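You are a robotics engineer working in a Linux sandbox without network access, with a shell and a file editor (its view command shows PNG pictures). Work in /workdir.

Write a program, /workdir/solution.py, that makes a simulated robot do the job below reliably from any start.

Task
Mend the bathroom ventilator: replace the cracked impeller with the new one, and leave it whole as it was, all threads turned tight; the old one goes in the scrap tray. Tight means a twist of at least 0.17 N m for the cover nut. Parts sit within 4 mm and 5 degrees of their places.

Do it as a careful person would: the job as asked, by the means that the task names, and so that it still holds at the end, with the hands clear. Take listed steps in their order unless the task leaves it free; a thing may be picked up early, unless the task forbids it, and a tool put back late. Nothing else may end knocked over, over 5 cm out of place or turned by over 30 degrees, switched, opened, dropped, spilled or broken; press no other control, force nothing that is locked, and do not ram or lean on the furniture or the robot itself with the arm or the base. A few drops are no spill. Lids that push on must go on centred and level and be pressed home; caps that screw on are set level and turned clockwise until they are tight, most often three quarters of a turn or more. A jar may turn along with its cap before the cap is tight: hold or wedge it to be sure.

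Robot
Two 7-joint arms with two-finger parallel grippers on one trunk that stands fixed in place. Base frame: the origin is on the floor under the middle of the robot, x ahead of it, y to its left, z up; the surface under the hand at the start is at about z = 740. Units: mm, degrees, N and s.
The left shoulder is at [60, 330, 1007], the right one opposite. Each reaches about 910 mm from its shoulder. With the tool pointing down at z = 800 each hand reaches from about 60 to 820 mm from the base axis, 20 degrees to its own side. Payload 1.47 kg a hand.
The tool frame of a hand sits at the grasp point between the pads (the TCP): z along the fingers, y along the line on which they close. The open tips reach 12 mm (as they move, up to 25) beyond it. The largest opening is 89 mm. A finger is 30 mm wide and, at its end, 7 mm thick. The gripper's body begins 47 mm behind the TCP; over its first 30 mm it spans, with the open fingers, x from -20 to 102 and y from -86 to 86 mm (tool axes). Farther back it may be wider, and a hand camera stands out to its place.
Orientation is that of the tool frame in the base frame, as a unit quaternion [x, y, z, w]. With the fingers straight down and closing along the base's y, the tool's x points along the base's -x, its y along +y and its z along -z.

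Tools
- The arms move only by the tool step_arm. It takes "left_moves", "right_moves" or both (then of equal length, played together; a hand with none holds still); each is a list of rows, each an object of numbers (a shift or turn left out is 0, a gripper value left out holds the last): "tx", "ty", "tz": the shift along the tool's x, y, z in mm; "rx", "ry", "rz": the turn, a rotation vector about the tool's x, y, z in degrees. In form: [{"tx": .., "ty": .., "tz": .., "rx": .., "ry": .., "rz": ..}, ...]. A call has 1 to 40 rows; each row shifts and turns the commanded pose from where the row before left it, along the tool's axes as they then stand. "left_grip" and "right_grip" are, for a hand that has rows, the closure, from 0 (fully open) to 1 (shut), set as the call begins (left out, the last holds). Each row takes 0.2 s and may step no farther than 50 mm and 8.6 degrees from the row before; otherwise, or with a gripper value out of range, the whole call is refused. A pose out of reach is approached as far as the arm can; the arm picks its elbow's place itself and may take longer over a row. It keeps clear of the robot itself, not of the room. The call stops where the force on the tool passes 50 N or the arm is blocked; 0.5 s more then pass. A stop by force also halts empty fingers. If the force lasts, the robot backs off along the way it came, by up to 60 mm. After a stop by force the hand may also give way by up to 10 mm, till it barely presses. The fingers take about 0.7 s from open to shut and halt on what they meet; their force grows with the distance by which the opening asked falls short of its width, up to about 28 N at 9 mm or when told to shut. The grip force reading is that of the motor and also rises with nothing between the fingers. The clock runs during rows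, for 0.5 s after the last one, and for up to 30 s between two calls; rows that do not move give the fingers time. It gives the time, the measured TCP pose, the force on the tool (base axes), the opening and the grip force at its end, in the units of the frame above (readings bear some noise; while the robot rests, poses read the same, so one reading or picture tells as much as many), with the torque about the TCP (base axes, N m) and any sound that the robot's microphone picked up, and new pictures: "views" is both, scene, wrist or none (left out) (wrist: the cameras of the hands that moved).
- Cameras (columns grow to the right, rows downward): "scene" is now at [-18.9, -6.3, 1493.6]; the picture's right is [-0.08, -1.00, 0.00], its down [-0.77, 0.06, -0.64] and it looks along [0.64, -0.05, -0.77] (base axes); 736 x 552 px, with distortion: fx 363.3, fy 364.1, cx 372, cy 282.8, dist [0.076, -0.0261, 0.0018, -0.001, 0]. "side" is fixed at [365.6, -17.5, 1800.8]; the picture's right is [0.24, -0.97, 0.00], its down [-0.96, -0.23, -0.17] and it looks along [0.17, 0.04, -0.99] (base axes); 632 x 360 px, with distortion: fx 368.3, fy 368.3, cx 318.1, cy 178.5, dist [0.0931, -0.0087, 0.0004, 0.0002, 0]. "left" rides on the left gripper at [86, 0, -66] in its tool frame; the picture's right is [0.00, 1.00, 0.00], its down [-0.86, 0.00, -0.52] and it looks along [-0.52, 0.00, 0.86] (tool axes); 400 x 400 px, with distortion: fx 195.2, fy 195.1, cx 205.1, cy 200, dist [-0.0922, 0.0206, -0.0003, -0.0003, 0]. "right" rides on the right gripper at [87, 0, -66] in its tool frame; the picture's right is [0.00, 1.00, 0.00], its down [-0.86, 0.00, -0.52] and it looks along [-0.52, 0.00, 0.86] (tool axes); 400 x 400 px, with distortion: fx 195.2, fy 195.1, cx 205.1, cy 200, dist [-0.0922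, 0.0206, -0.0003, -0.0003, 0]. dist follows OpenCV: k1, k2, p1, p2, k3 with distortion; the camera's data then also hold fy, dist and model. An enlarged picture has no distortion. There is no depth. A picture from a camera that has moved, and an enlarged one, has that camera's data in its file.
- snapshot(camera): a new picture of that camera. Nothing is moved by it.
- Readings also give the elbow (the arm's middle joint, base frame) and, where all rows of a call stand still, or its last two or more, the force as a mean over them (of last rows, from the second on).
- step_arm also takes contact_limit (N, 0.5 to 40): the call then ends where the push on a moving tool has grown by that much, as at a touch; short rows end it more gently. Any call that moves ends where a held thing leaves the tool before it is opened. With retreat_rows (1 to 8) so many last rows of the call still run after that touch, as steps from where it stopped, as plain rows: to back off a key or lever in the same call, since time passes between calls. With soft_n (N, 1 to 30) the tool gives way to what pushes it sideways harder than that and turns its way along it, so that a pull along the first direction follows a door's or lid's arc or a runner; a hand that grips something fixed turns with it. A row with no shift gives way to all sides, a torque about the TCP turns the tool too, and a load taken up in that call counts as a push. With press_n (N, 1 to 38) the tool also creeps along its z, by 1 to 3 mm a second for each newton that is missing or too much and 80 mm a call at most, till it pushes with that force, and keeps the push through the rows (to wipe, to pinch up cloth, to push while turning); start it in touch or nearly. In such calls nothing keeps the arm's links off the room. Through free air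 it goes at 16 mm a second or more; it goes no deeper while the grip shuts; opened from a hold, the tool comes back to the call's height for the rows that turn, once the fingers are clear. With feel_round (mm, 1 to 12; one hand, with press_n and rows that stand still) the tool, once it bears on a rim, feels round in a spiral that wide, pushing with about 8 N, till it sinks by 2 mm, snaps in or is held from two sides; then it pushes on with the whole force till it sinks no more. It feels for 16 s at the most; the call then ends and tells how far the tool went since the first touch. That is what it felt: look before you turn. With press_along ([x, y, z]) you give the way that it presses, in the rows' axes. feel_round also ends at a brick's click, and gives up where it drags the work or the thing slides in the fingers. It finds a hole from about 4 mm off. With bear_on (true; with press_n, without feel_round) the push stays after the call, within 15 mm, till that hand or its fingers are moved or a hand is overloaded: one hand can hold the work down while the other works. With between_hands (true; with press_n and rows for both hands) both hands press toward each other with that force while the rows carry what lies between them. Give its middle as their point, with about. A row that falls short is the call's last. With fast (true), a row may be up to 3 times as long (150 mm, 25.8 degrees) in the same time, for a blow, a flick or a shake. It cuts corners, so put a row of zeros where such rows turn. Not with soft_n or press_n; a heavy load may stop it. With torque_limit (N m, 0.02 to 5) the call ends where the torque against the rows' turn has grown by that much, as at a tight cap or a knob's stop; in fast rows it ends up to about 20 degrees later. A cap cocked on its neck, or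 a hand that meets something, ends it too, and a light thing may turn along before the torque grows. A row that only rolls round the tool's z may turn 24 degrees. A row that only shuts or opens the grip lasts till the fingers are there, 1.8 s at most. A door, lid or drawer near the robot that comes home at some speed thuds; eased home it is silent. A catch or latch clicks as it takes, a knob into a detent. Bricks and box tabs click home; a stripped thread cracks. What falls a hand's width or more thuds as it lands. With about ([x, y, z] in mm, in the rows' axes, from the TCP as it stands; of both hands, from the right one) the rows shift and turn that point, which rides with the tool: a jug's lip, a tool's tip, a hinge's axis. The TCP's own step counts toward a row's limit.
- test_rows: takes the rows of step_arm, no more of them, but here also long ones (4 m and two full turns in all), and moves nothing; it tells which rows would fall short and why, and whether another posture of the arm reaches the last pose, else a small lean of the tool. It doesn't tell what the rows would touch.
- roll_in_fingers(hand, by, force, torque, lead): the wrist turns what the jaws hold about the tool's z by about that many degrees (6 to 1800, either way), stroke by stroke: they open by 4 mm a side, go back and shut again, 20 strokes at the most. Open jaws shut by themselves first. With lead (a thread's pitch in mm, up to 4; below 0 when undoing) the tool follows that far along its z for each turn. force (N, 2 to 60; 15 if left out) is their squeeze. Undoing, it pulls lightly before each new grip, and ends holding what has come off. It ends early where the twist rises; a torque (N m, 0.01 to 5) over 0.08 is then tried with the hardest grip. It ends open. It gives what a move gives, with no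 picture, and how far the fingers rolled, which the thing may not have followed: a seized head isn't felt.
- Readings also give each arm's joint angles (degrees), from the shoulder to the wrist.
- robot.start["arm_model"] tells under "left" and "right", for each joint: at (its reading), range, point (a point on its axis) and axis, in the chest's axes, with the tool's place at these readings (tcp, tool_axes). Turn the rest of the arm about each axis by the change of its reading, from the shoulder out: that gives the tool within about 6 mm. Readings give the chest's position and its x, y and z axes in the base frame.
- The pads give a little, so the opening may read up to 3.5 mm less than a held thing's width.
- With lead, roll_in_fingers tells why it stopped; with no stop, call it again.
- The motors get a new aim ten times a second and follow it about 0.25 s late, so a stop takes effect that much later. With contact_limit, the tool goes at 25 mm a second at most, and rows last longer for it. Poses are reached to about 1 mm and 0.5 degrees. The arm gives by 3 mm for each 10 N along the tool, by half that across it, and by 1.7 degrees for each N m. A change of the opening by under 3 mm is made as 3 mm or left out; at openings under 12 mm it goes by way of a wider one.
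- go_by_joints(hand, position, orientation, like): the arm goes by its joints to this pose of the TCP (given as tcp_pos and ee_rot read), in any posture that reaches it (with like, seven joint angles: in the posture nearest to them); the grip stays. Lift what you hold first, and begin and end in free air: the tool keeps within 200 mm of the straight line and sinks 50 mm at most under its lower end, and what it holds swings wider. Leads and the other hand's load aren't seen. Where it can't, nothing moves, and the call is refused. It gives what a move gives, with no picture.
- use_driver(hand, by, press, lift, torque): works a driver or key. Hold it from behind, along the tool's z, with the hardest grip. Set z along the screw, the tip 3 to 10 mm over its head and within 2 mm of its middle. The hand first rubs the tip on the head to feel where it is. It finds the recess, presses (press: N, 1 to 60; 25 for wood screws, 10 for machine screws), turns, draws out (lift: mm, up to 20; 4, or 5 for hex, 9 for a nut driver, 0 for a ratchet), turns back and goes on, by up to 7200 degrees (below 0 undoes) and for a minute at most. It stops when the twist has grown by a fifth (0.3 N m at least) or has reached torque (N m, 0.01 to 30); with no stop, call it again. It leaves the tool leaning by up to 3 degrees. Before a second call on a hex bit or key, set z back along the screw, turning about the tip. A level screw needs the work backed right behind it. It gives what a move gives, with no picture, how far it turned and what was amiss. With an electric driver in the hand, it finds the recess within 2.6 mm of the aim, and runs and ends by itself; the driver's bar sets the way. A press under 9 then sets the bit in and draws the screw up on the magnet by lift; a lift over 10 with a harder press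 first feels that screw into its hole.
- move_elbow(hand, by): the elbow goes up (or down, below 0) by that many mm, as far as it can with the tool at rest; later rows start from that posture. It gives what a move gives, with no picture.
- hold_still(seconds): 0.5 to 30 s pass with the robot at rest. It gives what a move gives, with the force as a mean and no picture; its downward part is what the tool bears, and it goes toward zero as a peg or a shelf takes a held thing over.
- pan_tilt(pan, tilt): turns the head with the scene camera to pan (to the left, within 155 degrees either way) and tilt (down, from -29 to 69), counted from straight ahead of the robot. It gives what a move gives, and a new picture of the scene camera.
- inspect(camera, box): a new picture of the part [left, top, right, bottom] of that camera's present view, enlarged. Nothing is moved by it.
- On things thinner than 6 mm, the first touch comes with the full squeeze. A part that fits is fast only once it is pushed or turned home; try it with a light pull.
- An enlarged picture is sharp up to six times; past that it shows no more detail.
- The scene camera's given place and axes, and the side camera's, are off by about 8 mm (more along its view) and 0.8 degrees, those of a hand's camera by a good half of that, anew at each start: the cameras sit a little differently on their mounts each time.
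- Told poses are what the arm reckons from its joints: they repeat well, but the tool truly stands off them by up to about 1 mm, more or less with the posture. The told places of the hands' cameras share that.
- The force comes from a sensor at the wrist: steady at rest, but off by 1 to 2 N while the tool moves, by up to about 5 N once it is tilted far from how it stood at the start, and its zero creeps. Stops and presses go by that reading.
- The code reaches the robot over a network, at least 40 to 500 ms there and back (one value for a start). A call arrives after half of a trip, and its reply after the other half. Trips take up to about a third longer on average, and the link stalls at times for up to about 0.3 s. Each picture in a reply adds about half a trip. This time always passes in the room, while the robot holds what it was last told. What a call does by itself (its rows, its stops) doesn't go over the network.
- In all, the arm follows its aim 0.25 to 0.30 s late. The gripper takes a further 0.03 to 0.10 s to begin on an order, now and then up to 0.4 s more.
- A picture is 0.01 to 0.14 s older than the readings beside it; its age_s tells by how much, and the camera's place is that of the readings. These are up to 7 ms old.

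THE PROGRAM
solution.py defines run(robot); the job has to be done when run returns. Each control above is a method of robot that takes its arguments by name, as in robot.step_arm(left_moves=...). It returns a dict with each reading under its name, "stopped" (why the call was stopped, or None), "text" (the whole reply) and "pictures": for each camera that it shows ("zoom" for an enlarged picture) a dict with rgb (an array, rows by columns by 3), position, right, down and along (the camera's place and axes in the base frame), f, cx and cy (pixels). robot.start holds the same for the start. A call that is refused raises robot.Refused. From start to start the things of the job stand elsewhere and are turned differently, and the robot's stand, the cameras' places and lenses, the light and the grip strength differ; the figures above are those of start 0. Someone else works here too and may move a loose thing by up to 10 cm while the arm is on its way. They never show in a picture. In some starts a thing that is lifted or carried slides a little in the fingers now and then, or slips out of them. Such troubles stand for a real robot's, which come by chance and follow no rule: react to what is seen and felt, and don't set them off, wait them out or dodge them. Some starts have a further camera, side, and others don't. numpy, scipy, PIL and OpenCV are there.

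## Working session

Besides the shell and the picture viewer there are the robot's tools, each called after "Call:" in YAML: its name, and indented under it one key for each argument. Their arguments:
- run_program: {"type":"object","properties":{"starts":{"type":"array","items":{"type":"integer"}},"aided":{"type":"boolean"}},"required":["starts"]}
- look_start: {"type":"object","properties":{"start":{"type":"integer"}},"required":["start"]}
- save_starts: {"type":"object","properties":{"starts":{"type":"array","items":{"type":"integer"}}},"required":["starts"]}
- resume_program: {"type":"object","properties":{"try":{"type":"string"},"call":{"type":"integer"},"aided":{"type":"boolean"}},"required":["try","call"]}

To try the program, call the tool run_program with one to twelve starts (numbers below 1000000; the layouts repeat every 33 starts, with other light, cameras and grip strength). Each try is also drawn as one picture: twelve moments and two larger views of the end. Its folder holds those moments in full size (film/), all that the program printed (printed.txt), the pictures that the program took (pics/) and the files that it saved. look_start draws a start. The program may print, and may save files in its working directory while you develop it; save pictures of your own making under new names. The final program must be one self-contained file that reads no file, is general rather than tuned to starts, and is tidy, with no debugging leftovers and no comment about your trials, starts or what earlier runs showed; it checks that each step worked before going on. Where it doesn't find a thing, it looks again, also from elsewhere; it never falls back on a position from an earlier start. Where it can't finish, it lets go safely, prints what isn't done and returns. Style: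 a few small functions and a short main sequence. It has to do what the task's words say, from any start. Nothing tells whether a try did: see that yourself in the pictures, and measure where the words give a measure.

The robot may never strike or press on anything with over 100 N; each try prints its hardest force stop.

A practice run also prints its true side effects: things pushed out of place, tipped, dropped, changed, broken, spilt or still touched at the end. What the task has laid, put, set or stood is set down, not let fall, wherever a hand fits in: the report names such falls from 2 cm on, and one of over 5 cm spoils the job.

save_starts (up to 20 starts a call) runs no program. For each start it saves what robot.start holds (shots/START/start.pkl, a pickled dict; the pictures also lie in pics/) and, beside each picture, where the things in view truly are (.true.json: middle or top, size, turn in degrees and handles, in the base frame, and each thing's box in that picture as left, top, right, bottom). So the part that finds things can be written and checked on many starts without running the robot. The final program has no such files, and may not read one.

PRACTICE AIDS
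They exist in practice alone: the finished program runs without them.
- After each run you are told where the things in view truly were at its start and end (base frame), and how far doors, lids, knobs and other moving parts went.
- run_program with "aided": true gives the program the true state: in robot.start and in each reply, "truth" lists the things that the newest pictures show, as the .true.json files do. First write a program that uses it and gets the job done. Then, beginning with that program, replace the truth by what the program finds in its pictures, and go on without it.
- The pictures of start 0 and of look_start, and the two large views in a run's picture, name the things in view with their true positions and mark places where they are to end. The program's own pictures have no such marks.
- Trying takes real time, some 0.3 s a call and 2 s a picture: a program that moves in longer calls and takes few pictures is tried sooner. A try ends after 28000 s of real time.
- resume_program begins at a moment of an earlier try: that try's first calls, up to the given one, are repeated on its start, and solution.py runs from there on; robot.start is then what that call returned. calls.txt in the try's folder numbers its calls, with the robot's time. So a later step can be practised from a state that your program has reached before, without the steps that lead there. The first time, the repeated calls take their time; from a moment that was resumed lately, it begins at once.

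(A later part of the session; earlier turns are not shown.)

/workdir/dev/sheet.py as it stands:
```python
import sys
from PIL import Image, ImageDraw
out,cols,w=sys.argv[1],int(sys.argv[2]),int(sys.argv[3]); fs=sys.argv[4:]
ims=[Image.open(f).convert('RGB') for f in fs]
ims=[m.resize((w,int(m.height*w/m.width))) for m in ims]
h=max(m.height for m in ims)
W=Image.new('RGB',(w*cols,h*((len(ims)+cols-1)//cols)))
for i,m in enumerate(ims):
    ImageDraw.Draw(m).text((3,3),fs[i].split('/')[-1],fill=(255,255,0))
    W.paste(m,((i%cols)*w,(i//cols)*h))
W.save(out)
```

View /workdir/start0/pics/000_scene.png

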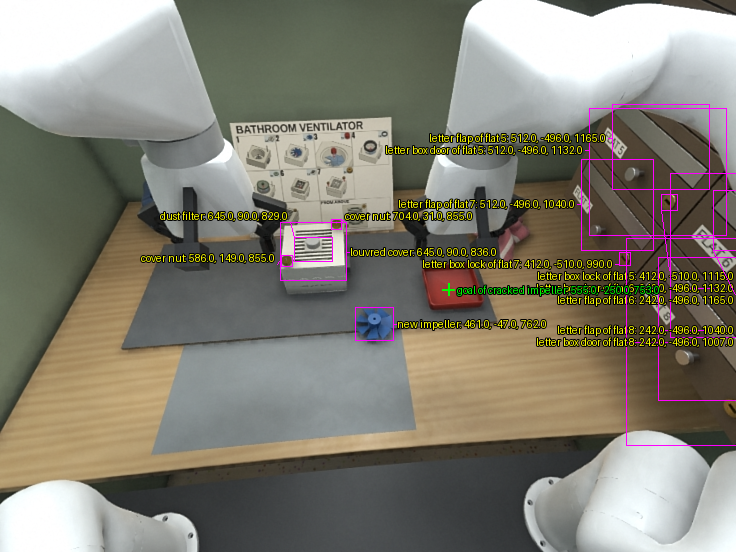

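```bash
cd /workdir && for d in runs/*; do echo $d $(ls $d/pics/*.png | xargs -n1 basename | sed 's/.png//' | tr '\n' ' '); done; ls shots/0 shots/0/pics; cat shots/0/pics/*scene*.true.json | head -c 3000
```

```text
runs/002_start0 000_left 000_right 000_scene 000_side 001_zoom 002_zoom 003_zoom 004_zoom 005_zoom 006_zoom 007_zoom
runs/003_start0 000_left 000_right 000_scene 000_side 007_left 015_left 017_left 018_left 019_left 020_left 021_left 027_left 027_scene
runs/004_start0 000_left 000_right 000_scene 000_side 018_left 021_left
runs/005_start0 049_left 050_zoom
runs/006_start0 000_left 000_right 000_scene 000_side 002_left 006_left 030_left 035_left 036_zoom 039_left 043_left 067_left 072_left 073_zoom 075_left 080_left 081_left 086_left 087_zoom 089_left 090_zoom 091_scene
runs/006_start13 000_left 000_right 000_scene 000_side 002_left 006_left 031_left 036_left 037_zoom 040_left 044_left 101_left 106_left 107_zoom 109_left 114_left 115_left 120_left 121_zoom 123_left 124_zoom 125_scene
runs/007_start0 090_scene 094_left 100_left 101_zoom 103_left 104_zoom 108_left 109_left 111_left 116_left 117_zoom 119_left 120_zoom 121_zoom
runs/008_start0 123_zoom 124_left 129_left 138_left
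runs/009_start0 124_zoom 125_left 139_left 143_right 143_scene 149_left 150_left 151_zoom 152_zoom
runs/010_start0 153_zoom 159_left 160_zoom 171_left 178_left 179_zoom 181_left 182_zoom 184_left 191_zoom 194_zoom 195_left 200_zoom 201_left 204_left 211_zoom 214_left 227_left
runs/011_start0 228_left 235_left 237_left 245_left 248_left 254_left 255_left 262_left 270_left 271_left 278_left 286_left 287_left 294_left 296_zoom 298_left 322_left 323_left 331_left 332_left
shots/0:
pics
start.pkl

shots/0/pics:
000_left.json
000_left.png
000_left.true.json
000_right.json
000_right.png
000_right.true.json
000_scene.json
000_scene.png
000_scene.true.json
000_side.json
000_side.png
000_side.true.json
{"time_s": 0.0, "things": [{"name": "new impeller", "centre": [461.0, -47.0, 762.0], "size": [87.0, 89.0, 26.0], "yaw": 14.0, "tilt": 0, "foot_top_z": [749.0, 775.0], "box": [355, 307, 393, 340]}, {"name": "inlet ring", "centre": [645.0, 90.0, 814.0], "size": [112.0, 112.0, 18.0], "yaw": -90.0, "tilt": 0, "foot_top_z": [805.0, 823.0]}, {"name": "dust filter", "centre": [645.0, 90.0, 829.0], "size": [102.0, 102.0, 20.0], "yaw": -90.0, "tilt": 0, "foot_top_z": [819.0, 839.0], "box": [294, 237, 332, 261]}, {"name": "louvred cover", "centre": [645.0, 90.0, 836.0], "size": [150.0, 150.0, 54.0], "yaw": -90.0, "tilt": 0, "foot_top_z": [809.0, 863.0], "box": [280, 222, 346, 280]}, {"name": "cover nut", "centre": [586.0, 149.0, 855.0], "size": [25.0, 24.0, 16.0], "yaw": -90.0, "tilt": 0, "foot_top_z": [847.0, 863.0], "box": [281, 255, 292, 266]}, {"name": "cover nut", "centre": [704.0, 31.0, 855.0], "size": [25.0, 24.0, 16.0], "yaw": -90.0, "tilt": 0, "foot_top_z": [847.0, 863.0], "box": [331, 219, 341, 229]}, {"name": "scrap", "top": [555.0, -250.0, 753.0], "size": [124.0, 124.0], "yaw": -90.0},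 {"name": "letter box lock of flat 5", "centre": [412.0, -510.0, 1115.0], "handles": [[414.0, -492.0, 1115.0]], "moves": "turns", "axis": [0.0, -1.0, 0.0], "pivot": [414.0, -495.0, 1115.0], "now": 0.0, "shut_open": [0.0, 90.0], "box": [661, 194, 677, 210]}, {"name": "letter box door of flat 6", "centre": [242.0, -496.0, 1132.0], "handles": [[219.0, -477.0, 1115.0]], "moves": "turns", "axis": [0.0, 0.0, -1.0], "pivot": [375.0, -495.0, 1079.0], "now": 0.0, "shut_open": [0.0, 88.0], "box": [670, 173, 758, 337]}, {"name": "letter flap of flat 6", "centre": [242.0, -496.0, 1165.0], "handles": [[242.0, -495.0, 1159.0]], "moves": "turns", "axis": [-1.0, 0.0, 0.0], "pivot": [375.0, -496.0, 1179.0], "now": -0.0, "shut_open": [0.0, 80.0], "box": [713, 190, 758, 250]}, {"name": "letter flap of flat 8", "centre": [242.0, -496.0, 1040.0], "handles": [[242.0, -495.0, 1034.0]], "moves": "turns", "axis": [-1.0, 0.0, 0.0], "pivot": [375.0, -496.0, 1054.0], "now": -0.0, "shut_open": [0.0, 80.0], "box": [658, 257, 759, 400]}, {"name": "letter box door of flat 8", "centre": [242.0, -496.0, 1007.0], "handles": [[219.0, -477.0, 990.0]], "moves": "turns", "axis": [0.0, 0.0, -1.0], "pivot": [375.0, -495.0, 954.0], "now": 0.0, "shut_open": [0.0, 88.0], "box": [626, 238, 760, 445]}, {"name": "letter box door of flat 5", "centre": [512.0, -496.0, 1132.0], "handles": [[489.0, -477.0, 1115.0]], "moves": "turns", "axis": [0.0, 0.0, -1.0], "pivot": [645.0, -495.0, 1079.0], "now": 0.0, "shut_open": [0.0, 88.0], "box": [589, 108, 726, 235]}, {"name": "letter box lock of flat 7", "centre": [412.0, -510.0, 990.0], "handles": [[414.0, -492.0, 990.0]], "moves": "turns", "axis": [0.0, -1.0, 0.0], "pivot": [414.0, -495.0, 990.0], "now": 0.0, "shut_open": [0.0, 90.0], "box": [619, 252, 630, 265]}, {"name": "letter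 flap of flat 5", "centre": [512.0, -496.0, 1165.0], "handles": [[512.0, -495.0, 1159.0]], 
```

```bash
cd /workdir && python3 dev/sheet.py pics/s.png 4 400 runs/003_start0/pics/0{00,07,15,17}_left.png runs/006_start0/pics/0{02,06,30,35}_left.png runs/006_start0/pics/036_zoom.png runs/006_start0/pics/0{75,86,89}_left.png; python3 dev/sheet.py pics/s2.png 4 400 runs/007_start0/pics/{094,100,103,108,116,119}_left.png runs/009_start0/pics/{150_left,151_zoom}.png runs/010_start0/pics/{159_left,160_zoom,181_left,182_zoom}.png
```

```text
(no output)
```

View /workdir/pics/s.png

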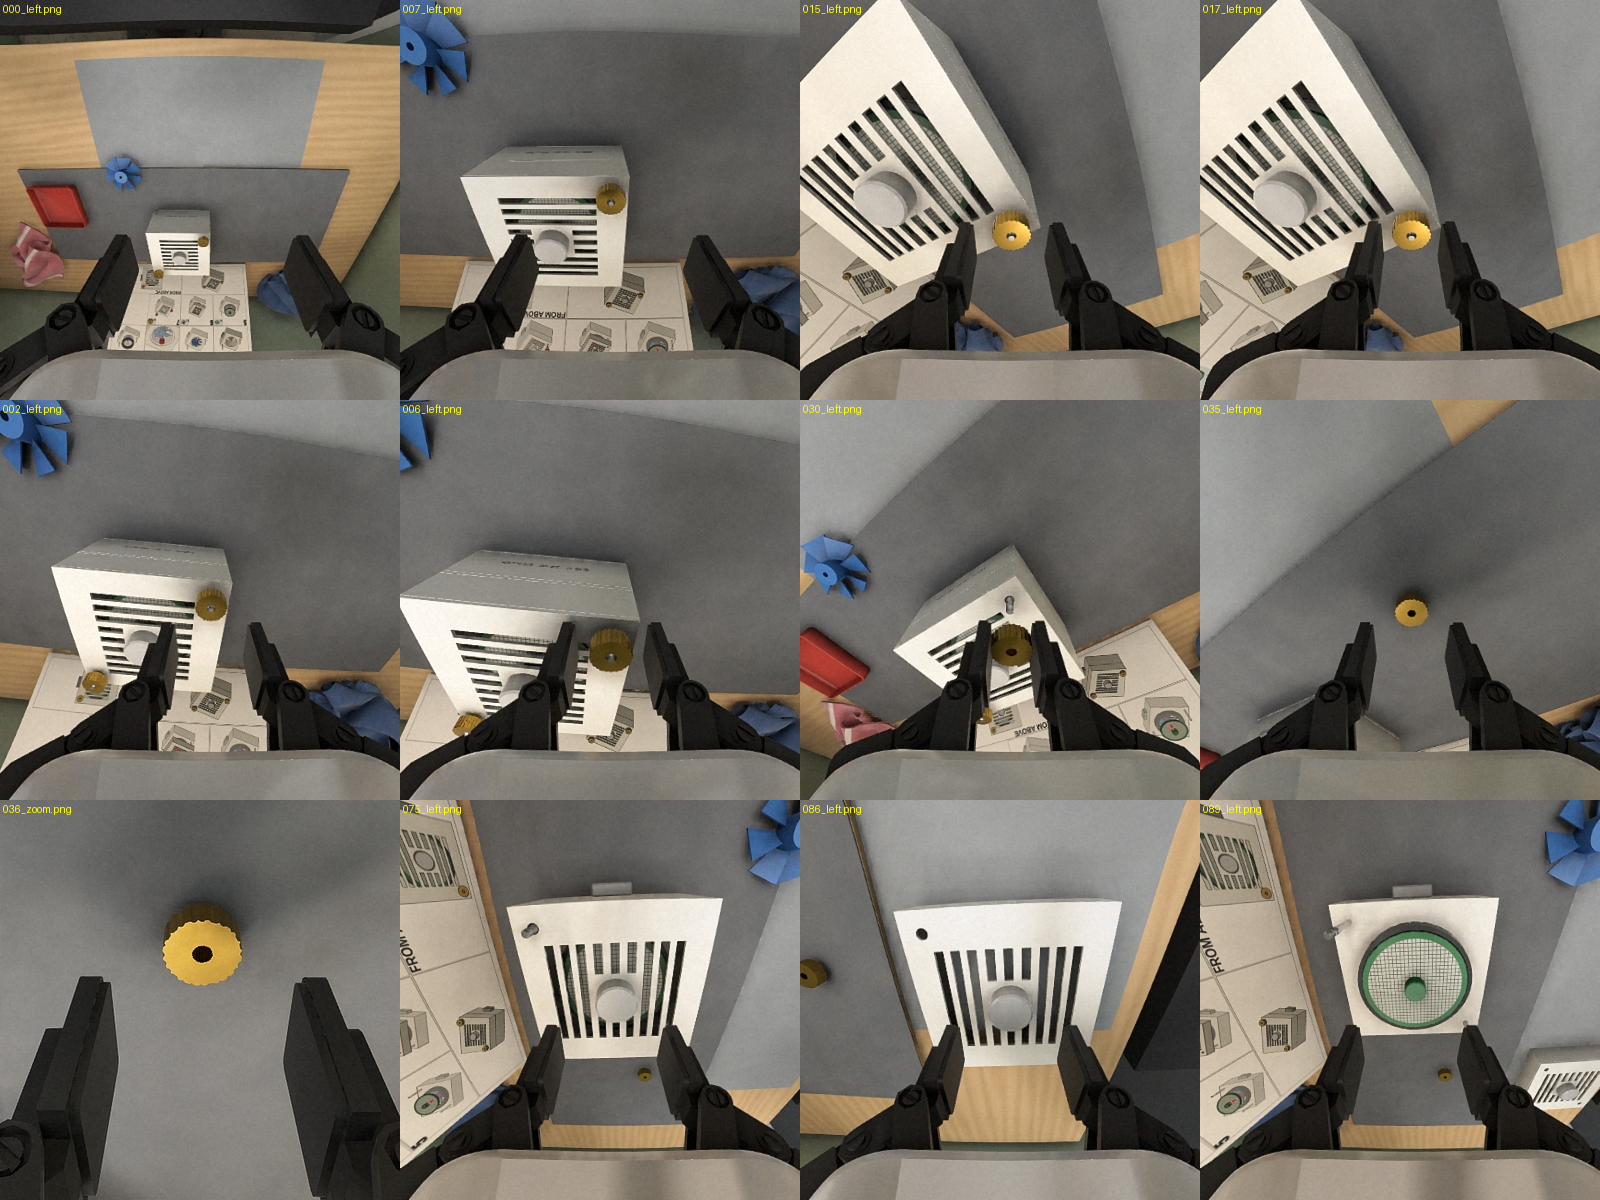

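View /workdir/pics/s2.png

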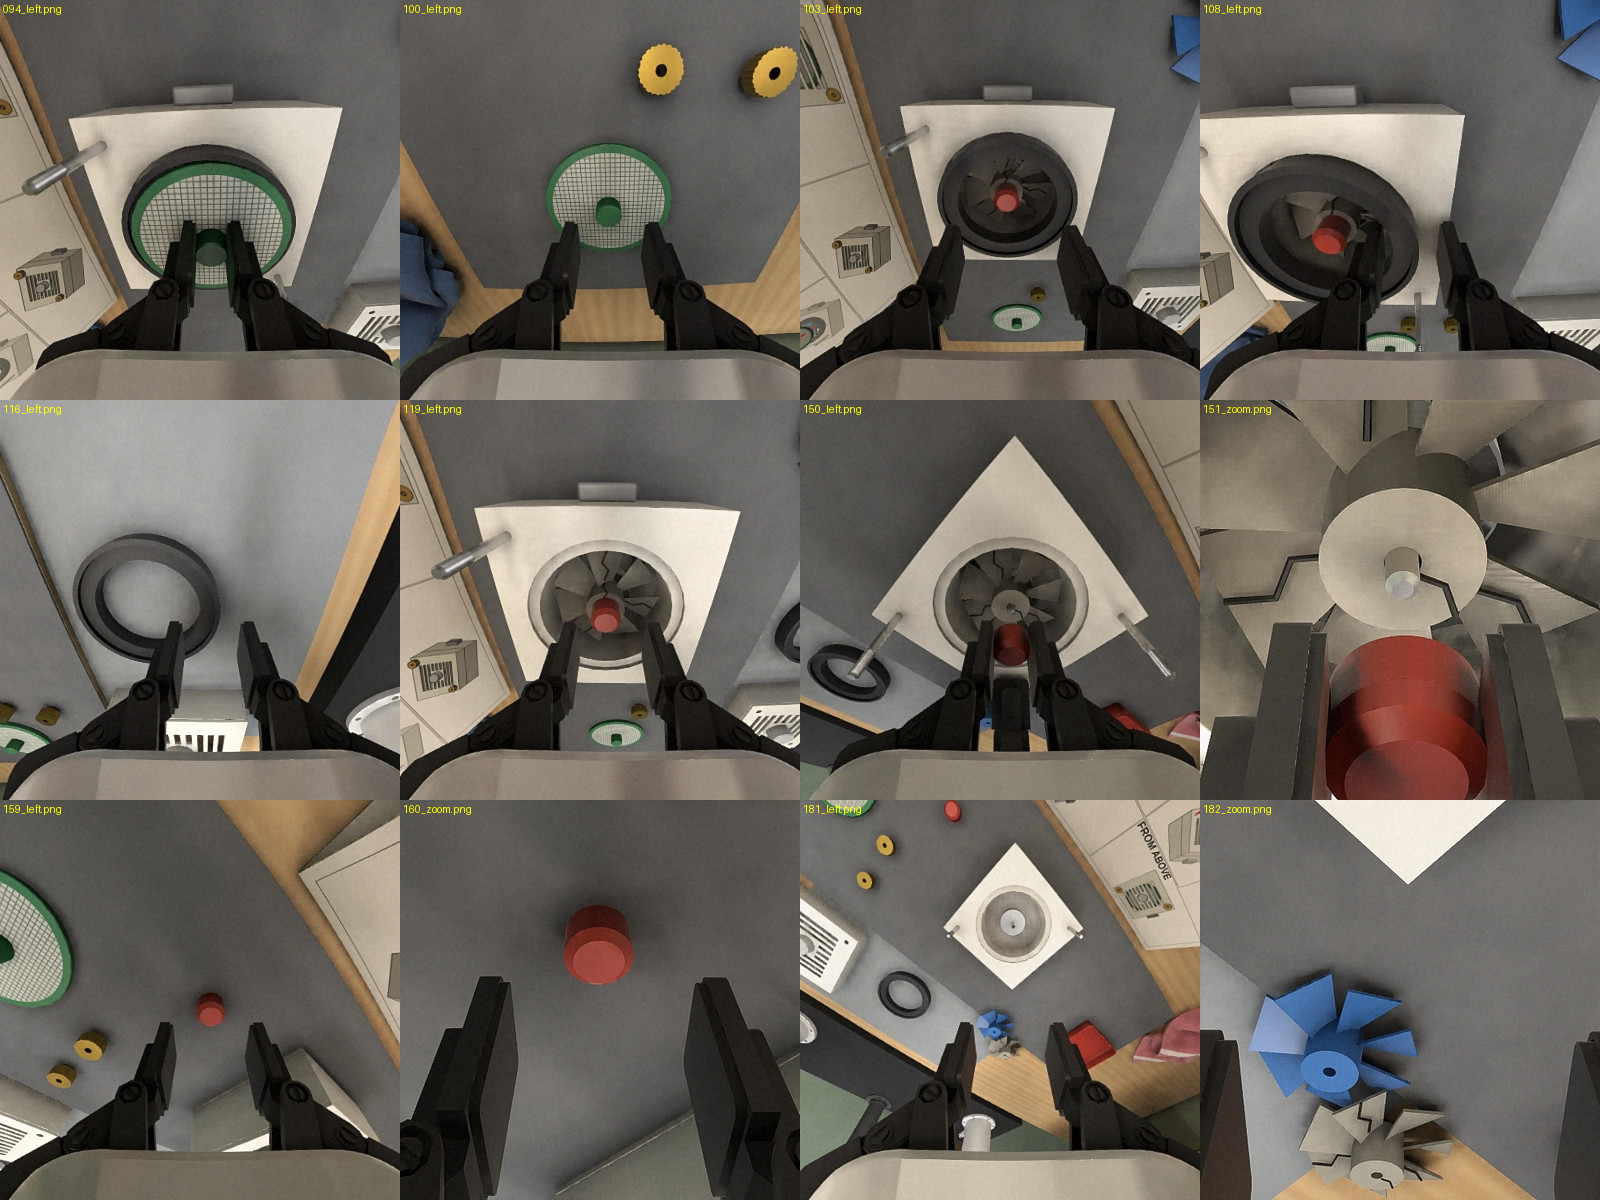

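```bash
cd /workdir && python3 - <<'E'
import json,pickle,glob
for n in range(20):
    s=pickle.load(open(f'shots/{n}/start.pkl','rb'))
    T={}
    for f in glob.glob(f'shots/{n}/pics/*.true.json'):
        for t in json.load(open(f))['things']: T[t['name']]=t
    print(n,s['chest position'],s['left_tcp_pos'],s['right_tcp_pos'],T['louvred cover']['centre'],T['new impeller']['centre'],T['new impeller']['tilt'],T.get('scrap',{}).get('top'),T.get('scrap',{}).get('yaw'),'side' in s['pictures'], any('letter' in k for k in T))
print([k for k in T if 'letter' not in k]); print([T[k] for k in T if k.startswith(('work','leaf'))])
E
cat > dev/hand.py <<'E'
import cv2
import numpy as np
from scipy.spatial.transform import Rotation
np.set_printoptions(precision=2,suppress=True,linewidth=200)
class Trouble(Exception): pass
def frame(x=0, y=0, z=0, turn=0, lean=0, cant=0):
    m = np.eye(4)
    m[:3, :3] = Rotation.from_euler("ZYX", [turn, -lean, cant], degrees=True).as_matrix()
    m[:3, 3] = x, y, z
    return m
def pose_of(m, near=0):
    turn, pitch, cant = Rotation.from_matrix(m[:3, :3]).as_euler("ZYX", degrees=True)
    return np.array([*m[:3, 3], near + wrap(turn - near), -pitch, cant])
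def wrap(a, period=360): return (a + period / 2) % period - period / 2
inv=np.linalg.inv
TCP=frame(z=24,cant=180)
UP=np.array([0,0,1.,0,0,0]);TURN=np.array([0,0,0,1.,0,0])
class Hand:
    def __init__(s,robot,side):
        s.robot,s.side,s.r=robot,side,robot.start
        s.shoulder=np.array([60,330. if side=='left' else -330.])
        s.hold=np.eye(4); s.aim=s.pose()
    def g(s,k): return np.array(s.r[s.side+'_'+k])
    def heading(s,p): return np.degrees(np.arctan2(p[1]-s.shoulder[1],p[0]-s.shoulder[0]))
    def tool(s):
        m=frame(*s.g('tcp_pos')); m[:3,:3]=Rotation.from_quat(s.g('ee_rot')).as_matrix(); return m
    def pose(s): return pose_of(s.tool()@inv(s.hold@TCP),s.heading(s.g('tcp_pos')))
    def show(s,tag=''):
        extra=[l for l in s.r['text'].split('\n') if not l.startswith(('left_','right_','left joints','right joints','stopped','chest','head','clock','stops so'))]
        f=lambda v,n=1:' '.join('%.*f'%(n,x) for x in v)
        if tag or extra or s.r['stopped']: print(tag,s.r['clock'],'@',f(s.pose()[:4]),'|e',f((s.pose()-s.aim)[:3]),'|F',f(s.g('contact_force')),'|T',f(s.g('wrist_torque'),2),'|w',s.g('gripper_width'),(s.r['stopped'] or '')[8:60],extra or '')
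    def rows(s,goals,step=36,loaded=False):
        a=s.aim if loaded else s.pose(); path=[a]
        for b in goals:
            b=np.r_[b,np.zeros(6-len(b))]; d=b-a
            roll=np.allclose(d[[0,1,4,5]],0) and np.allclose((frame(*a)@s.hold)[:2,2:],np.c_[[0,0],a[:2]])
            n=int(np.ceil(max(np.linalg.norm(d[:3])/step,np.abs(d[3:]).sum()/(23.9 if roll else 8.5),1)))
            path+=[a+d*i/n for i in range(1,n+1)]; a=b
        T=[frame(*p)@s.hold@TCP for p in path]; rows=[]
        for A,B in zip(T,T[1:]):
            m=inv(A)@B
            rows.append(dict(zip(('tx','ty','tz','rx','ry','rz'),np.round([*m[:3,3],*Rotation.from_matrix(m[:3,:3]).as_rotvec(degrees=True)],5).tolist())))
        return rows,a
    def move(s,*goals,step=36,loaded=False,width=None,tag='',**k):
        if width is not None: k[s.side+'_grip']=float(np.clip(1-width/88.8,0,1))
        rows,s.aim=s.rows(goals,step,loaded)
        for i in range(0,len(rows),40):
            s.r=s.robot.step_arm(**{s.side+'_moves':rows[i:i+40]},**k); s.show(tag)
            if s.r['stopped']:
                s.aim=s.pose(); return False
        return True
def truth(r,name): return [t for t in r.get('truth',[]) if t['name']==name]
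E
cat > dev/e10.py <<'E'
import pickle
def run(robot):
    H=Hand(robot,'left');G=Hand(robot,'right')
    c=np.array(truth(robot.start,'louvred cover')[0]['centre'][:2])
    G.move([260,-300,1000,135],tag='rightpark'); print(G.g('elbow'),G.g('joint angles'))
    h=H.heading(c);views=[]
    for a,z in ((-150,950),(-60,890),(30,930),(140,890)):
        H.move([*c,z,h+a],width=88,tag='view');r=robot.snapshot(camera='left');H.r=r;views.append((H.tool(),r['pictures']['left'],r['truth']))
    pickle.dump(views,open('views.pkl','wb'))
    p=c+[-59,59];h=H.heading(p)
    H.move([*p,890,h],[*p,868,h],width=42);H.move([*p,848.5,h],contact_limit=5);H.move(H.aim)
    H.move(H.aim,width=0,tag='grip')
    def step(d,look=False):
        H.move(*[H.aim+d*TURN+d/360*UP]*3,loaded=True,**({'views':'wrist'} if look else {}))
        print('%.1f:%.2f'%(H.pose()[3]-h,H.g('wrist_torque')[2]),end=' ')
        if look: print([(t['yaw'],t['centre']) for t in truth(H.r,'cover nut')+truth(H.r,'louvred cover')],H.g('contact_force'))
    for i in range(12): step(2 if i<4 else 10,i in(3,11))
    for i in range(8): step(-10,i==7)
    for i in range(40):
        step(-3,i%5==4)
        if 'heard' in H.r['text']: break
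    H.move(H.aim,width=42,loaded=True);H.move(H.aim+50*UP,loaded=True)
    for t in ([605,-250],[555,-300],[490,-115]):
        h=H.heading(t)
        H.move([*t,900,h,28],tag='tray');H.move([*t,800,h,28],tag='tray');H.move([*t,900,h,28])
E
cat dev/hand.py dev/e10.py > solution.py
```

```text
0 [0.2, 0.2, 1007.0] [358.4, 158.0, 1122.7] [359.7, -154.5, 1105.2] [645.0, 90.0, 836.0] [461.0, -47.0, 762.0] 0 [555.0, -250.0, 753.0] -90.0 True True
1 [-0.1, 0.2, 1006.7] [407.7, 219.1, 1052.0] [430.7, -169.0, 1072.9] [645.0, 90.0, 836.0] [590.0, 235.0, 762.0] 0 [555.0, -250.0, 753.0] -90.0 True True
2 [-0.0, 0.0, 1007.0] [389.8, 249.8, 1079.2] [450.0, -108.1, 1028.1] [645.0, 90.0, 836.0] [603.0, 232.0, 762.0] 0 [550.0, -136.0, 753.0] 160.0 True True
3 [-0.1, -0.1, 1006.9] [421.0, 191.7, 1087.4] [381.6, -88.4, 1109.6] [695.0, 140.0, 836.0] [425.0, 121.0, 753.0] 0 [605.0, -200.0, 753.0] -90.0 True True
4 [0.0, 0.2, 1007.2] [367.9, 133.1, 1124.0] [368.9, -131.4, 1090.7] [645.0, 90.0, 836.0] [466.0, -64.0, 762.0] 0 [555.0, -250.0, 753.0] -90.0 True True
5 [-0.0, 0.0, 1007.1] [331.9, 207.8, 1127.9] [447.6, -117.8, 1051.6] [695.0, 140.0, 836.0] [493.0, 111.0, 761.0] 11 [605.0, -200.0, 753.0] -90.0 True True
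6 [-0.1, -0.2, 1007.0] [407.3, 220.3, 1060.5] [443.6, -132.6, 1056.5] [695.0, 140.0, 836.0] [518.0, 65.0, 762.0] 0 [605.0, -200.0, 753.0] -90.0 True True
7 [-0.0, -0.1, 1006.8] [352.0, 169.6, 1097.4] [427.7, -177.3, 1043.8] [695.0, 140.0, 836.0] [502.0, 12.0, 762.0] 0 [605.0, -200.0, 753.0] -90.0 True True
8 [-0.1, 0.1, 1006.9] [472.2, 325.1, 1044.2] [379.9, -95.5, 1060.5] [695.0, 140.0, 836.0] [535.0, 69.0, 762.0] 0 [605.0, -200.0, 753.0] -90.0 True True
9 [0.0, -0.0, 1007.0] [369.8, 131.3, 1082.3] [407.1, -220.0, 1028.0] [645.0, 40.0, 836.0] [471.0, 81.0, 762.0] 0 [555.0, -300.0, 753.0] -90.0 True True
10 [0.0, 0.1, 1007.1] [371.3, 124.1, 1127.0] [363.3, -147.5, 1112.6] [645.0, 40.0, 836.0] [500.0, -118.0, 762.0] 0 [555.0, -300.0, 753.0] -90.0 True True
11 [-0.0, -0.0, 1007.0] [413.7, 206.7, 1089.4] [446.6, -121.2, 1047.4] [695.0, 140.0, 836.0] [530.0, 58.0, 762.0] 0 [605.0, -200.0, 753.0] -90.0 True True
12 [-0.2, -0.1, 1007.2] [559.3, 340.7, 1038.0] [358.4, -158.2, 1094.1] [645.0, 90.0, 836.0] [444.0, 28.0, 761.0] 11 [527.0, -144.0, 753.0] -1.0 True True
13 [0.0, -0.0, 1007.1] [402.4, 229.2, 1075.1] [416.6, -200.8, 1039.3] [695.0, 90.0, 836.0] [520.0, -37.0, 762.0] 0 [605.0, -250.0, 753.0] -90.0 True True
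14 [0.1, 0.1, 1007.1] [371.0, 277.3, 1094.8] [367.5, -135.8, 1107.7] [645.0, 140.0, 836.0] [477.0, 88.0, 762.0] 0 [538.0, -115.0, 753.0] 95.0 True True
15 [-0.0, -0.1, 1006.9] [413.6, 208.2, 1076.9] [379.0, -98.4, 1113.5] [695.0, 140.0, 836.0] [545.0, 171.0, 762.0] 0 [605.0, -200.0, 753.0] -90.0 True True
16 [0.0, -0.0, 1007.1] [381.7, 262.4, 1074.6] [378.3, -100.6, 1083.8] [695.0, 140.0, 836.0] [551.0, 139.0, 762.0] 0 [605.0, -200.0, 753.0] -90.0 True True
17 [-0.1, 0.2, 1006.9] [353.2, 170.0, 1100.9] [440.4, -140.6, 1063.8] [645.0, 140.0, 836.0] [443.0, 88.0, 761.0] 10 [555.0, -200.0, 753.0] -90.0 True True
18 [-0.1, -0.1, 1006.9] [408.1, 218.5, 1069.0] [446.9, -121.3, 1022.6] [645.0, 90.0, 836.0] [392.0, 82.0, 753.0] 0 [489.0, -166.0, 753.0] -14.0 True True
19 [-0.1, 0.0, 1006.9] [403.9, 226.5, 1103.3] [507.6, -100.6, 1018.0] [695.0, 140.0, 836.0] [524.0, 47.0, 762.0] 0 [605.0, -200.0, 753.0] -90.0 True True
['new impeller', 'inlet ring', 'dust filter', 'louvred cover', 'cover nut', 'scrap', 'scrap tray', 'ventilator housing', 'work board']
[{'name': 'work board', 'centre': [665.0, 140.0, 744.0], 'size': [860.0, 330.0, 9.0], 'yaw': -90.0, 'tilt': 0, 'foot_top_z': [740.0, 749.0], 'box': [2, 175, 344, 267]}]
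```

Call:
run_program:
  starts: [0]
  aided: true

```text
start 0: the program crashed; ended at 5 s after 3 calls; force stops 0; side effects: none; picture: runs/012_start0/film.png
truly, at the start (base frame, mm): new impeller middle [461.0, -47.0, 762.0], turned 14.0 degrees; inlet ring middle [645.0, 90.0, 814.0], turned -90.0 degrees; dust filter middle [645.0, 90.0, 829.0], turned -90.0 degrees; louvred cover middle [645.0, 90.0, 836.0], turned -90.0 degrees; cover nut middle [586.0, 149.0, 855.0], turned -90.0 degrees; cover nut middle [704.0, 31.0, 855.0], turned -90.0 degrees; scrap top [555.0, -250.0, 753.0], turned -90.0 degrees; letter box lock of flat 5 middle [412.0, -510.0, 1115.0], turned to 0.0 degrees (shut 0.0, open 90.0); letter box door of flat 6 middle [242.0, -496.0, 1132.0], turned to 0.0 degrees (shut 0.0, open 88.0); letter flap of flat 6 middle [242.0, -496.0, 1165.0], turned to -0.0 degrees (shut 0.0, open 80.0); letter flap of flat 8 middle [242.0, -496.0, 1040.0], turned to -0.0 degrees (shut 0.0, open 80.0); letter box door of flat 8 middle [242.0, -496.0, 1007.0], turned to 0.0 degrees (shut 0.0, open 88.0); letter box door of flat 5 middle [512.0, -496.0, 1132.0], turned to 0.0 degrees (shut 0.0, open 88.0); letter box lock of flat 7 middle [412.0, -510.0, 990.0], turned to 0.0 degrees (shut 0.0, open 90.0); letter flap of flat 5 middle [512.0, -496.0, 1165.0], turned to -0.0 degrees (shut 0.0, open 80.0); letter flap of flat 7 middle [512.0, -496.0, 1040.0], turned to -0.0 degrees (shut 0.0, open 80.0)
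truly, at the end (base frame, mm): new impeller middle [461.0, -47.0, 762.0], turned 14.0 degrees; inlet ring middle [645.0, 90.0, 814.0], turned -90.0 degrees; dust filter middle [645.0, 90.0, 829.0], turned -90.0 degrees; louvred cover middle [645.0, 90.0, 836.0], turned -90.0 degrees; cover nut middle [586.0, 149.0, 855.0], turned -90.0 degrees; cover nut middle [704.0, 31.0, 855.0], turned -90.0 degrees; scrap top [555.0, -250.0, 753.0], turned -90.0 degrees; ventilator housing middle [645.0, 84.0, 807.0], turned -90.0 degrees; letter box door of flat 8 middle [242.0, -496.0, 1007.0], turned to 0.0 degrees (shut 0.0, open 88.0); letter flap of flat 8 middle [242.0, -496.0, 1040.0], turned to -0.0 degrees (shut 0.0, open 80.0); letter box door of flat 6 middle [242.0, -496.0, 1132.0], turned to 0.0 degrees (shut 0.0, open 88.0); work board middle [615.0, 90.0, 744.0], turned -90.0 degrees; letter box lock of flat 8 middle [142.0, -510.0, 990.0], turned to 0.0 degrees (shut 0.0, open 90.0); letter flap of flat 6 middle [242.0, -496.0, 1165.0], turned to -0.0 degrees (shut 0.0, open 80.0); letter box lock of flat 7 middle [412.0, -510.0, 990.0], turned to 0.0 degrees (shut 0.0, open 90.0); letter box lock of flat 5 middle [412.0, -510.0, 1115.0], turned to 0.0 degrees (shut 0.0, open 90.0)
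truly, parts that move: letter box lock of flat 5 turns from 0 (shut) to 90 (open) degrees: 0 at the start, 0 to 0 on the way, 0 at the end; letter box door of flat 6 turns from 0 (shut) to 88 (open) degrees: 0 at the start, 0 to 0 on the way, 0 at the end; letter flap of flat 6 turns from 0 (shut) to 80 (open) degrees: -0 at the start, -0 to -0 on the way, -0 at the end; letter flap of flat 8 turns from 0 (shut) to 80 (open) degrees: -0 at the start, -0 to -0 on the way, -0 at the end; letter box door of flat 8 turns from 0 (shut) to 88 (open) degrees: 0 at the start, 0 to 0 on the way, 0 at the end; letter box door of flat 5 turns from 0 (shut) to 88 (open) degrees: 0 at the start, 0 to 0 on the way, 0 at the end; letter box lock of flat 7 turns from 0 (shut) to 90 (open) degrees: 0 at the start, 0 to 0 on the way, 0 at the end; letter flap of flat 5 turns from 0 (shut) to 80 (open) degrees: -0 at the start, -0 to -0 on the way, -0 at the end
rightpark 2.0 @ 259.6 -299.5 999.8 135.0 |e -0.4 0.5 -0.2 |F 0.2 0.3 -0.4 |T -0.06 0.04 0.01 |w 88.8  
[-140.  -432.  1201.9] [  24.7  -59.    -9.7  150.1   -8.4   88.4 -115. ]
view 5.0 @ 645.2 89.5 949.0 -172.2 |e 0.2 -0.5 -1.0 |F 0.0 0.1 0.0 |T -0.01 -0.01 0.00 |w 88.8  
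Traceback (most recent call last):
  File "solution.py", line 60, in run
    H.move([*c,z,h+a],width=88,tag='view');r=robot.snapshot(camera='left');H.r=r;views.append((H.tool(),r['pictures']['left'],r['truth']))
                                                                                               ~~~~~~^^
  File "solution.py", line 26, in tool
    m=frame(*s.g('tcp_pos')); m[:3,:3]=Rotation.from_quat(s.g('ee_rot')).as_matrix(); return m
             ~~~^^^^^^^^^^^
  File "solution.py", line 23, in g
    def g(s,k): return np.array(s.r[s.side+'_'+k])
                                ~~~^^^^^^^^^^^^^^
KeyError: 'left_tcp_pos'
```

```bash
cd /workdir && sed -i "s/;H.r=r;views/;views/; s/G.move(\[260,-300,1000,135\]/G.move([330,-290,1000,135]/" dev/e10.py && cat dev/hand.py dev/e10.py > solution.py; python3 dev/sheet.py pics/s.png 2 800 shots/0/pics/000_side.png shots/19/pics/000_side.png; ls runs/012_start0/film
```

```text
00_0s.png
01_0s.png
02_0s.png
03_5s.png
04_5s.png
05_5s.png
06_5s.png
07_5s.png
08_5s.png
09_5s.png
10_5s.png
11_5s.png
```

Call:
run_program:
  starts: [0]
  aided: true

```text
start 0: the program ran to its end; ended at 118 s after 84 calls; force stops 0; side effects: none; picture: runs/013_start0/film.png
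truly, at the start (base frame, mm): new impeller middle [461.0, -47.0, 762.0], turned 14.0 degrees; inlet ring middle [645.0, 90.0, 814.0], turned -90.0 degrees; dust filter middle [645.0, 90.0, 829.0], turned -90.0 degrees; louvred cover middle [645.0, 90.0, 836.0], turned -90.0 degrees; cover nut middle [586.0, 149.0, 855.0], turned -90.0 degrees; cover nut middle [704.0, 31.0, 855.0], turned -90.0 degrees; scrap top [555.0, -250.0, 753.0], turned -90.0 degrees; letter box lock of flat 5 middle [412.0, -510.0, 1115.0], turned to 0.0 degrees (shut 0.0, open 90.0); letter box door of flat 6 middle [242.0, -496.0, 1132.0], turned to 0.0 degrees (shut 0.0, open 88.0); letter flap of flat 6 middle [242.0, -496.0, 1165.0], turned to -0.0 degrees (shut 0.0, open 80.0); letter flap of flat 8 middle [242.0, -496.0, 1040.0], turned to -0.0 degrees (shut 0.0, open 80.0); letter box door of flat 8 middle [242.0, -496.0, 1007.0], turned to 0.0 degrees (shut 0.0, open 88.0); letter box door of flat 5 middle [512.0, -496.0, 1132.0], turned to 0.0 degrees (shut 0.0, open 88.0); letter box lock of flat 7 middle [412.0, -510.0, 990.0], turned to 0.0 degrees (shut 0.0, open 90.0); letter flap of flat 5 middle [512.0, -496.0, 1165.0], turned to -0.0 degrees (shut 0.0, open 80.0); letter flap of flat 7 middle [512.0, -496.0, 1040.0], turned to -0.0 degrees (shut 0.0, open 80.0)
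truly, at the end (base frame, mm): new impeller middle [461.0, -47.0, 762.0], turned 14.0 degrees; inlet ring middle [645.0, 91.0, 814.0], turned -91.0 degrees; dust filter middle [645.0, 91.0, 829.0], turned -91.0 degrees; louvred cover middle [645.0, 91.0, 836.0], turned -91.0 degrees; cover nut middle [587.0, 150.0, 855.0], turned -155.0 degrees; cover nut middle [703.0, 31.0, 855.0], turned -91.0 degrees; scrap top [555.0, -250.0, 753.0], turned -90.0 degrees; letter box door of flat 8 middle [242.0, -496.0, 1007.0], turned to 0.0 degrees (shut 0.0, open 88.0); letter flap of flat 8 middle [242.0, -496.0, 1040.0], turned to -0.0 degrees (shut 0.0, open 80.0); scrap tray middle [555.0, -250.0, 762.0], turned -90.0 degrees; letter box lock of flat 7 middle [412.0, -510.0, 990.0], turned to 0.0 degrees (shut 0.0, open 90.0); letter box door of flat 6 middle [242.0, -496.0, 1132.0], turned to 0.0 degrees (shut 0.0, open 88.0); letter box lock of flat 5 middle [412.0, -510.0, 1115.0], turned to 0.0 degrees (shut 0.0, open 90.0); letter flap of flat 6 middle [242.0, -496.0, 1165.0], turned to -0.0 degrees (shut 0.0, open 80.0); letter box door of flat 7 middle [512.0, -496.0, 1007.0], turned to 0.0 degrees (shut 0.0, open 88.0); letter flap of flat 7 middle [512.0, -496.0, 1040.0], turned to -0.0 degrees (shut 0.0, open 80.0)
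truly, parts that move: letter box lock of flat 5 turns from 0 (shut) to 90 (open) degrees: 0 at the start, 0 to 0 on the way, 0 at the end; letter box door of flat 6 turns from 0 (shut) to 88 (open) degrees: 0 at the start, 0 to 0 on the way, 0 at the end; letter flap of flat 6 turns from 0 (shut) to 80 (open) degrees: -0 at the start, -0 to -0 on the way, -0 at the end; letter flap of flat 8 turns from 0 (shut) to 80 (open) degrees: -0 at the start, -0 to -0 on the way, -0 at the end; letter box door of flat 8 turns from 0 (shut) to 88 (open) degrees: 0 at the start, 0 to 0 on the way, 0 at the end; letter box door of flat 5 turns from 0 (shut) to 88 (open) degrees: 0 at the start, 0 to 0 on the way, 0 at the end; letter box lock of flat 7 turns from 0 (shut) to 90 (open) degrees: 0 at the start, 0 to 0 on the way, 0 at the end; letter flap of flat 5 turns from 0 (shut) to 80 (open) degrees: -0 at the start, -0 to -0 on the way, -0 at the end
-0.03 |w 23.5  
1.6:-0.16 3.9:-0.01 5.8:-0.13 7.9:-0.03 [(-83.0, [586.0, 149.0, 855.0]), (-90.0, [704.0, 31.0, 855.0]), (-90.0, [645.0, 90.0, 836.0])] [-3.   0.5  0.3]
18.2:0.01 27.9:0.03 37.9:-0.01 48.2:0.00 58.0:0.01 68.0:0.01 77.9:-0.02 88.0:-0.02 [(-3.0, [586.0, 149.0, 855.0]), (-90.0, [704.0, 31.0, 855.0]), (-90.0, [645.0, 90.0, 836.0])] [-0.3  0.4  2.6]
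77.9:0.02 67.9:0.03 58.3:-0.03 48.0:-0.02 38.0:-0.02 28.0:-0.02 18.1:-0.03 8.0:0.10 [(-83.0, [586.0, 149.0, 855.0]), (-90.0, [704.0, 31.0, 855.0]), (-90.0, [645.0, 90.0, 836.0])] [-1.5  0.3  1.1]
5.4:0.04 2.4:0.03 -0.7:0.13 -3.4:0.12 -6.6:0.29 [(-96.0, [586.0, 149.0, 855.0]), (-90.0, [704.0, 31.0, 855.0]), (-90.0, [645.0, 90.0, 836.0])] [-0.5 -0.4  0.1]
-9.4:0.26 -12.3:0.29 -15.3:0.34 -18.7:0.18 -21.6:0.07 [(-105.0, [586.0, 149.0, 855.0]), (-90.0, [704.0, 31.0, 855.0]), (-90.0, [645.0, 90.0, 836.0])] [-1.1 -0.1 -0.2]
-24.7:0.12 -27.7:0.14 -30.7:0.11 -33.8:0.07 -36.5:0.10 [(-118.0, [586.0, 149.0, 855.0]), (-90.0, [704.0, 31.0, 855.0]), (-90.0, [645.0, 90.0, 836.0])] [ 0.4  0.1 -0.1]
-39.8:0.13 -42.8:0.12 -45.7:0.15 -48.7:0.15 -51.5:0.15 [(-132.0, [586.0, 149.0, 855.0]), (-90.0, [703.0, 31.0, 855.0]), (-90.0, [645.0, 90.0, 836.0])] [ 1.4 -0.6 -0.2]
-54.8:0.13 -57.5:0.20 -60.5:0.16 -63.5:0.16 -66.6:0.15 [(-142.0, [586.0, 149.0, 855.0]), (-90.0, [703.0, 31.0, 855.0]), (-90.0, [645.0, 90.0, 836.0])] [-2.3  0.2  2.6]
-69.6:0.13 -72.6:0.09 -76.0:0.10 -78.9:0.08 -81.9:0.00 [(-143.0, [586.0, 150.0, 855.0]), (-90.0, [703.0, 31.0, 855.0]), (-90.0, [645.0, 90.0, 836.0])] [-2.9  0.2  0. ]
-84.9:0.07 -87.5:0.06 -90.5:0.30 -93.5:0.34 -96.5:0.29 [(-145.0, [587.0, 150.0, 855.0]), (-91.0, [703.0, 31.0, 855.0]), (-91.0, [645.0, 91.0, 836.0])] [-0.3  0.2  0.3]
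-99.4:0.15 -102.7:0.25 -105.6:0.23 -108.5:0.19 -111.6:0.20 [(-155.0, [587.0, 150.0, 855.0]), (-91.0, [703.0, 31.0, 855.0]), (-91.0, [645.0, 91.0, 836.0])] [-1.3  1.9  0. ]
tray 105.7 @ 605.6 -250.6 900.1 -46.9 |e 0.6 -0.6 0.1 |F 0.1 0.4 0.1 |T -0.05 0.01 -0.02 |w 42.4  
tray 107.0 @ 604.8 -250.6 800.3 -46.4 |e -0.2 -0.6 0.3 |F 0.0 0.4 -0.1 |T -0.06 -0.01 -0.02 |w 42.4  
tray 109.4 @ 556.3 -299.0 900.7 -51.8 |e 1.3 1.0 0.7 |F 0.5 0.9 -0.2 |T -0.12 0.04 -0.04 |w 42.4  
tray 110.7 @ 553.3 -302.1 800.7 -51.8 |e -1.7 -2.1 0.7 |F -0.1 0.2 0.4 |T -0.01 0.00 0.00 |w 42.4  
tray 115.4 @ 490.2 -116.6 901.9 -46.3 |e 0.2 -1.6 1.9 |F -0.2 0.0 -0.4 |T -0.04 -0.04 0.01 |w 42.4  
tray 117.0 @ 489.8 -114.3 799.2 -45.7 |e -0.2 0.7 -0.8 |F 0.0 0.3 -0.4 |T -0.06 -0.02 -0.01 |w 42.4
```

View /workdir/pics/s.png

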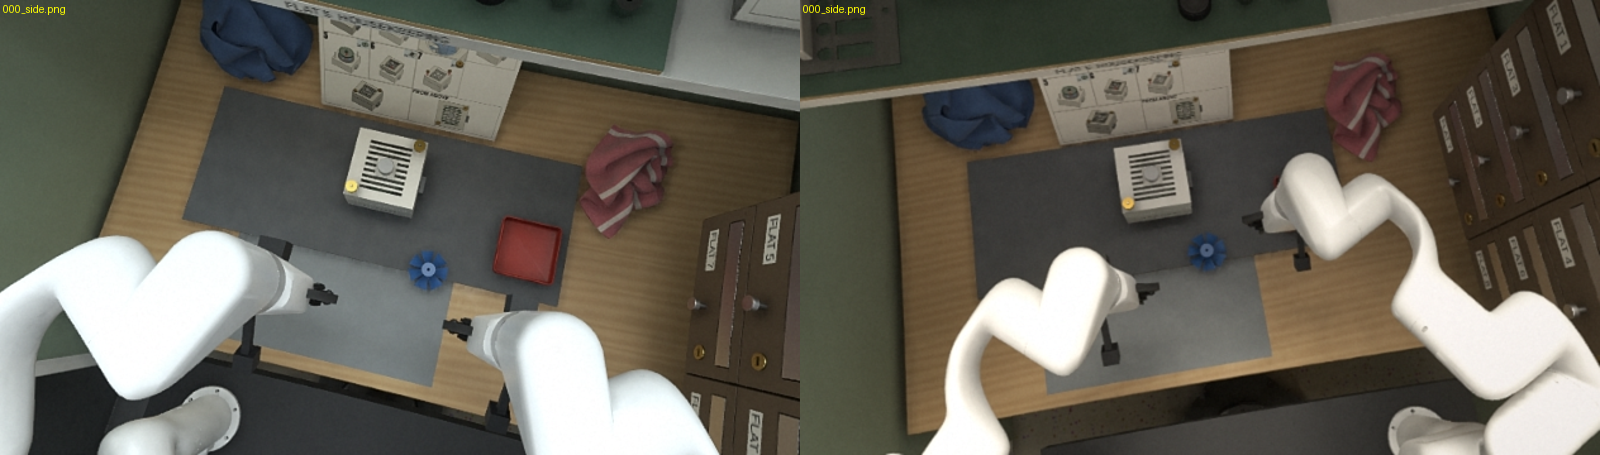

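```bash
cd /workdir && grep -v '^ *$' runs/011_start0/printed.txt | tail -n 13 | cut -c1-220; cat > dev/e11.py <<'E'
def run(robot):
    H=Hand(robot,'left')
    c=np.array(truth(robot.start,'louvred cover')[0]['centre'][:2])
    p=c+[-59,59];h=H.heading(p)
    H.move([*p,890,h],[*p,868,h],width=42);H.move([*p,848.5,h],contact_limit=5);H.move(H.aim)
    def look():
        r=robot.snapshot(camera='left');return [t['yaw'] for t in truth(r,'cover nut')+truth(r,'louvred cover')]
    def loosen():
        H.move(H.pose(),width=42);H.move([*p,848.5,h],[*p,848.5,h]);H.move(H.aim,width=0);H.move(H.aim+60*TURN,loaded=True);print('loose',look())
    for t in (0.17,0.25,0.35):
        loosen()
        H.r=robot.roll_in_fingers(hand='left',by=140,torque=t,lead=1);print('roll',t,[l[:200] for l in H.r['text'].split('\n') if not l.startswith(('left','right','chest','head','clock','stops so'))],look())
    loosen();loosen()
    for t in (0.1,0.17,0.25,0.35):
        a=H.aim
        H.move(*[a-i*3*TURN for i in range(1,40)],loaded=True,torque_limit=t)if 0 else None
        rows,_=H.rows([a-i*3.5*TURN for i in range(1,40)],loaded=True);H.r=robot.step_arm(left_moves=rows,torque_limit=t)
        print('limit',t,H.r['stopped'],round(H.pose()[3]-a[3]),H.g('wrist_torque'),look())
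        loosen()
E
cat dev/hand.py dev/e11.py > solution.py
```

```text
turn 578.8 @ 577.7 151.5 849.3 9.9 |e -0.3 -0.2 -0.4 |F 0.5 -0.5 -2.0 |T 0.06 -0.09 -0.03 |w 24.8  
back 588.3 @ 577.7 151.0 850.5 319.9 |e -0.4 -0.7 0.8 |F 0.0 -0.3 0.0 |T 0.05 0.00 -0.01 |w 35.6  
turn 598.0 @ 577.1 151.4 848.3 14.1 |e -0.7 -0.1 -0.1 |F -0.4 -1.1 0.2 |T -0.12 0.06 -0.14 |w 23.5 in row 39 (left hand): the torque grew by the amount 
    cover nut [578.0, 151.0, 855.0] 0 -22.0
    louvred cover [637.0, 91.0, 836.0] 0 -90.0
tight 599.6 @ 577.1 151.4 848.3 14.5 |e 0.0 -0.0 -0.0 |F 0.6 -0.7 0.2 |T 0.06 0.07 0.09 |w 23.5  
tight 600.8 @ 577.1 151.4 848.3 11.8 |e -0.0 0.0 -0.0 |F -0.9 -0.5 1.5 |T 0.26 0.11 0.13 |w 23.5  
tight 602.1 @ 577.1 151.4 848.3 8.9 |e -0.0 0.0 -0.0 |F -0.1 -0.5 0.1 |T -0.14 -0.06 0.24 |w 23.5  
tight 603.4 @ 577.2 151.5 848.3 6.1 |e 0.1 0.1 -0.0 |F 0.0 -0.4 0.4 |T 0.14 -0.02 0.15 |w 23.5  
tight 604.6 @ 577.2 151.5 848.3 2.9 |e 0.1 0.1 -0.0 |F -0.2 -0.3 0.1 |T -0.04 -0.01 0.15 |w 24.0  
tight 605.9 @ 577.3 151.5 848.3 0.0 |e 0.2 0.1 -0.0 |F -0.2 -0.8 0.1 |T 0.05 -0.03 0.15 |w 24.0  
    cover nut [578.0, 151.0, 855.0] 0 -34.0
    louvred cover [637.0, 91.0, 836.0] 0 -90.0
```

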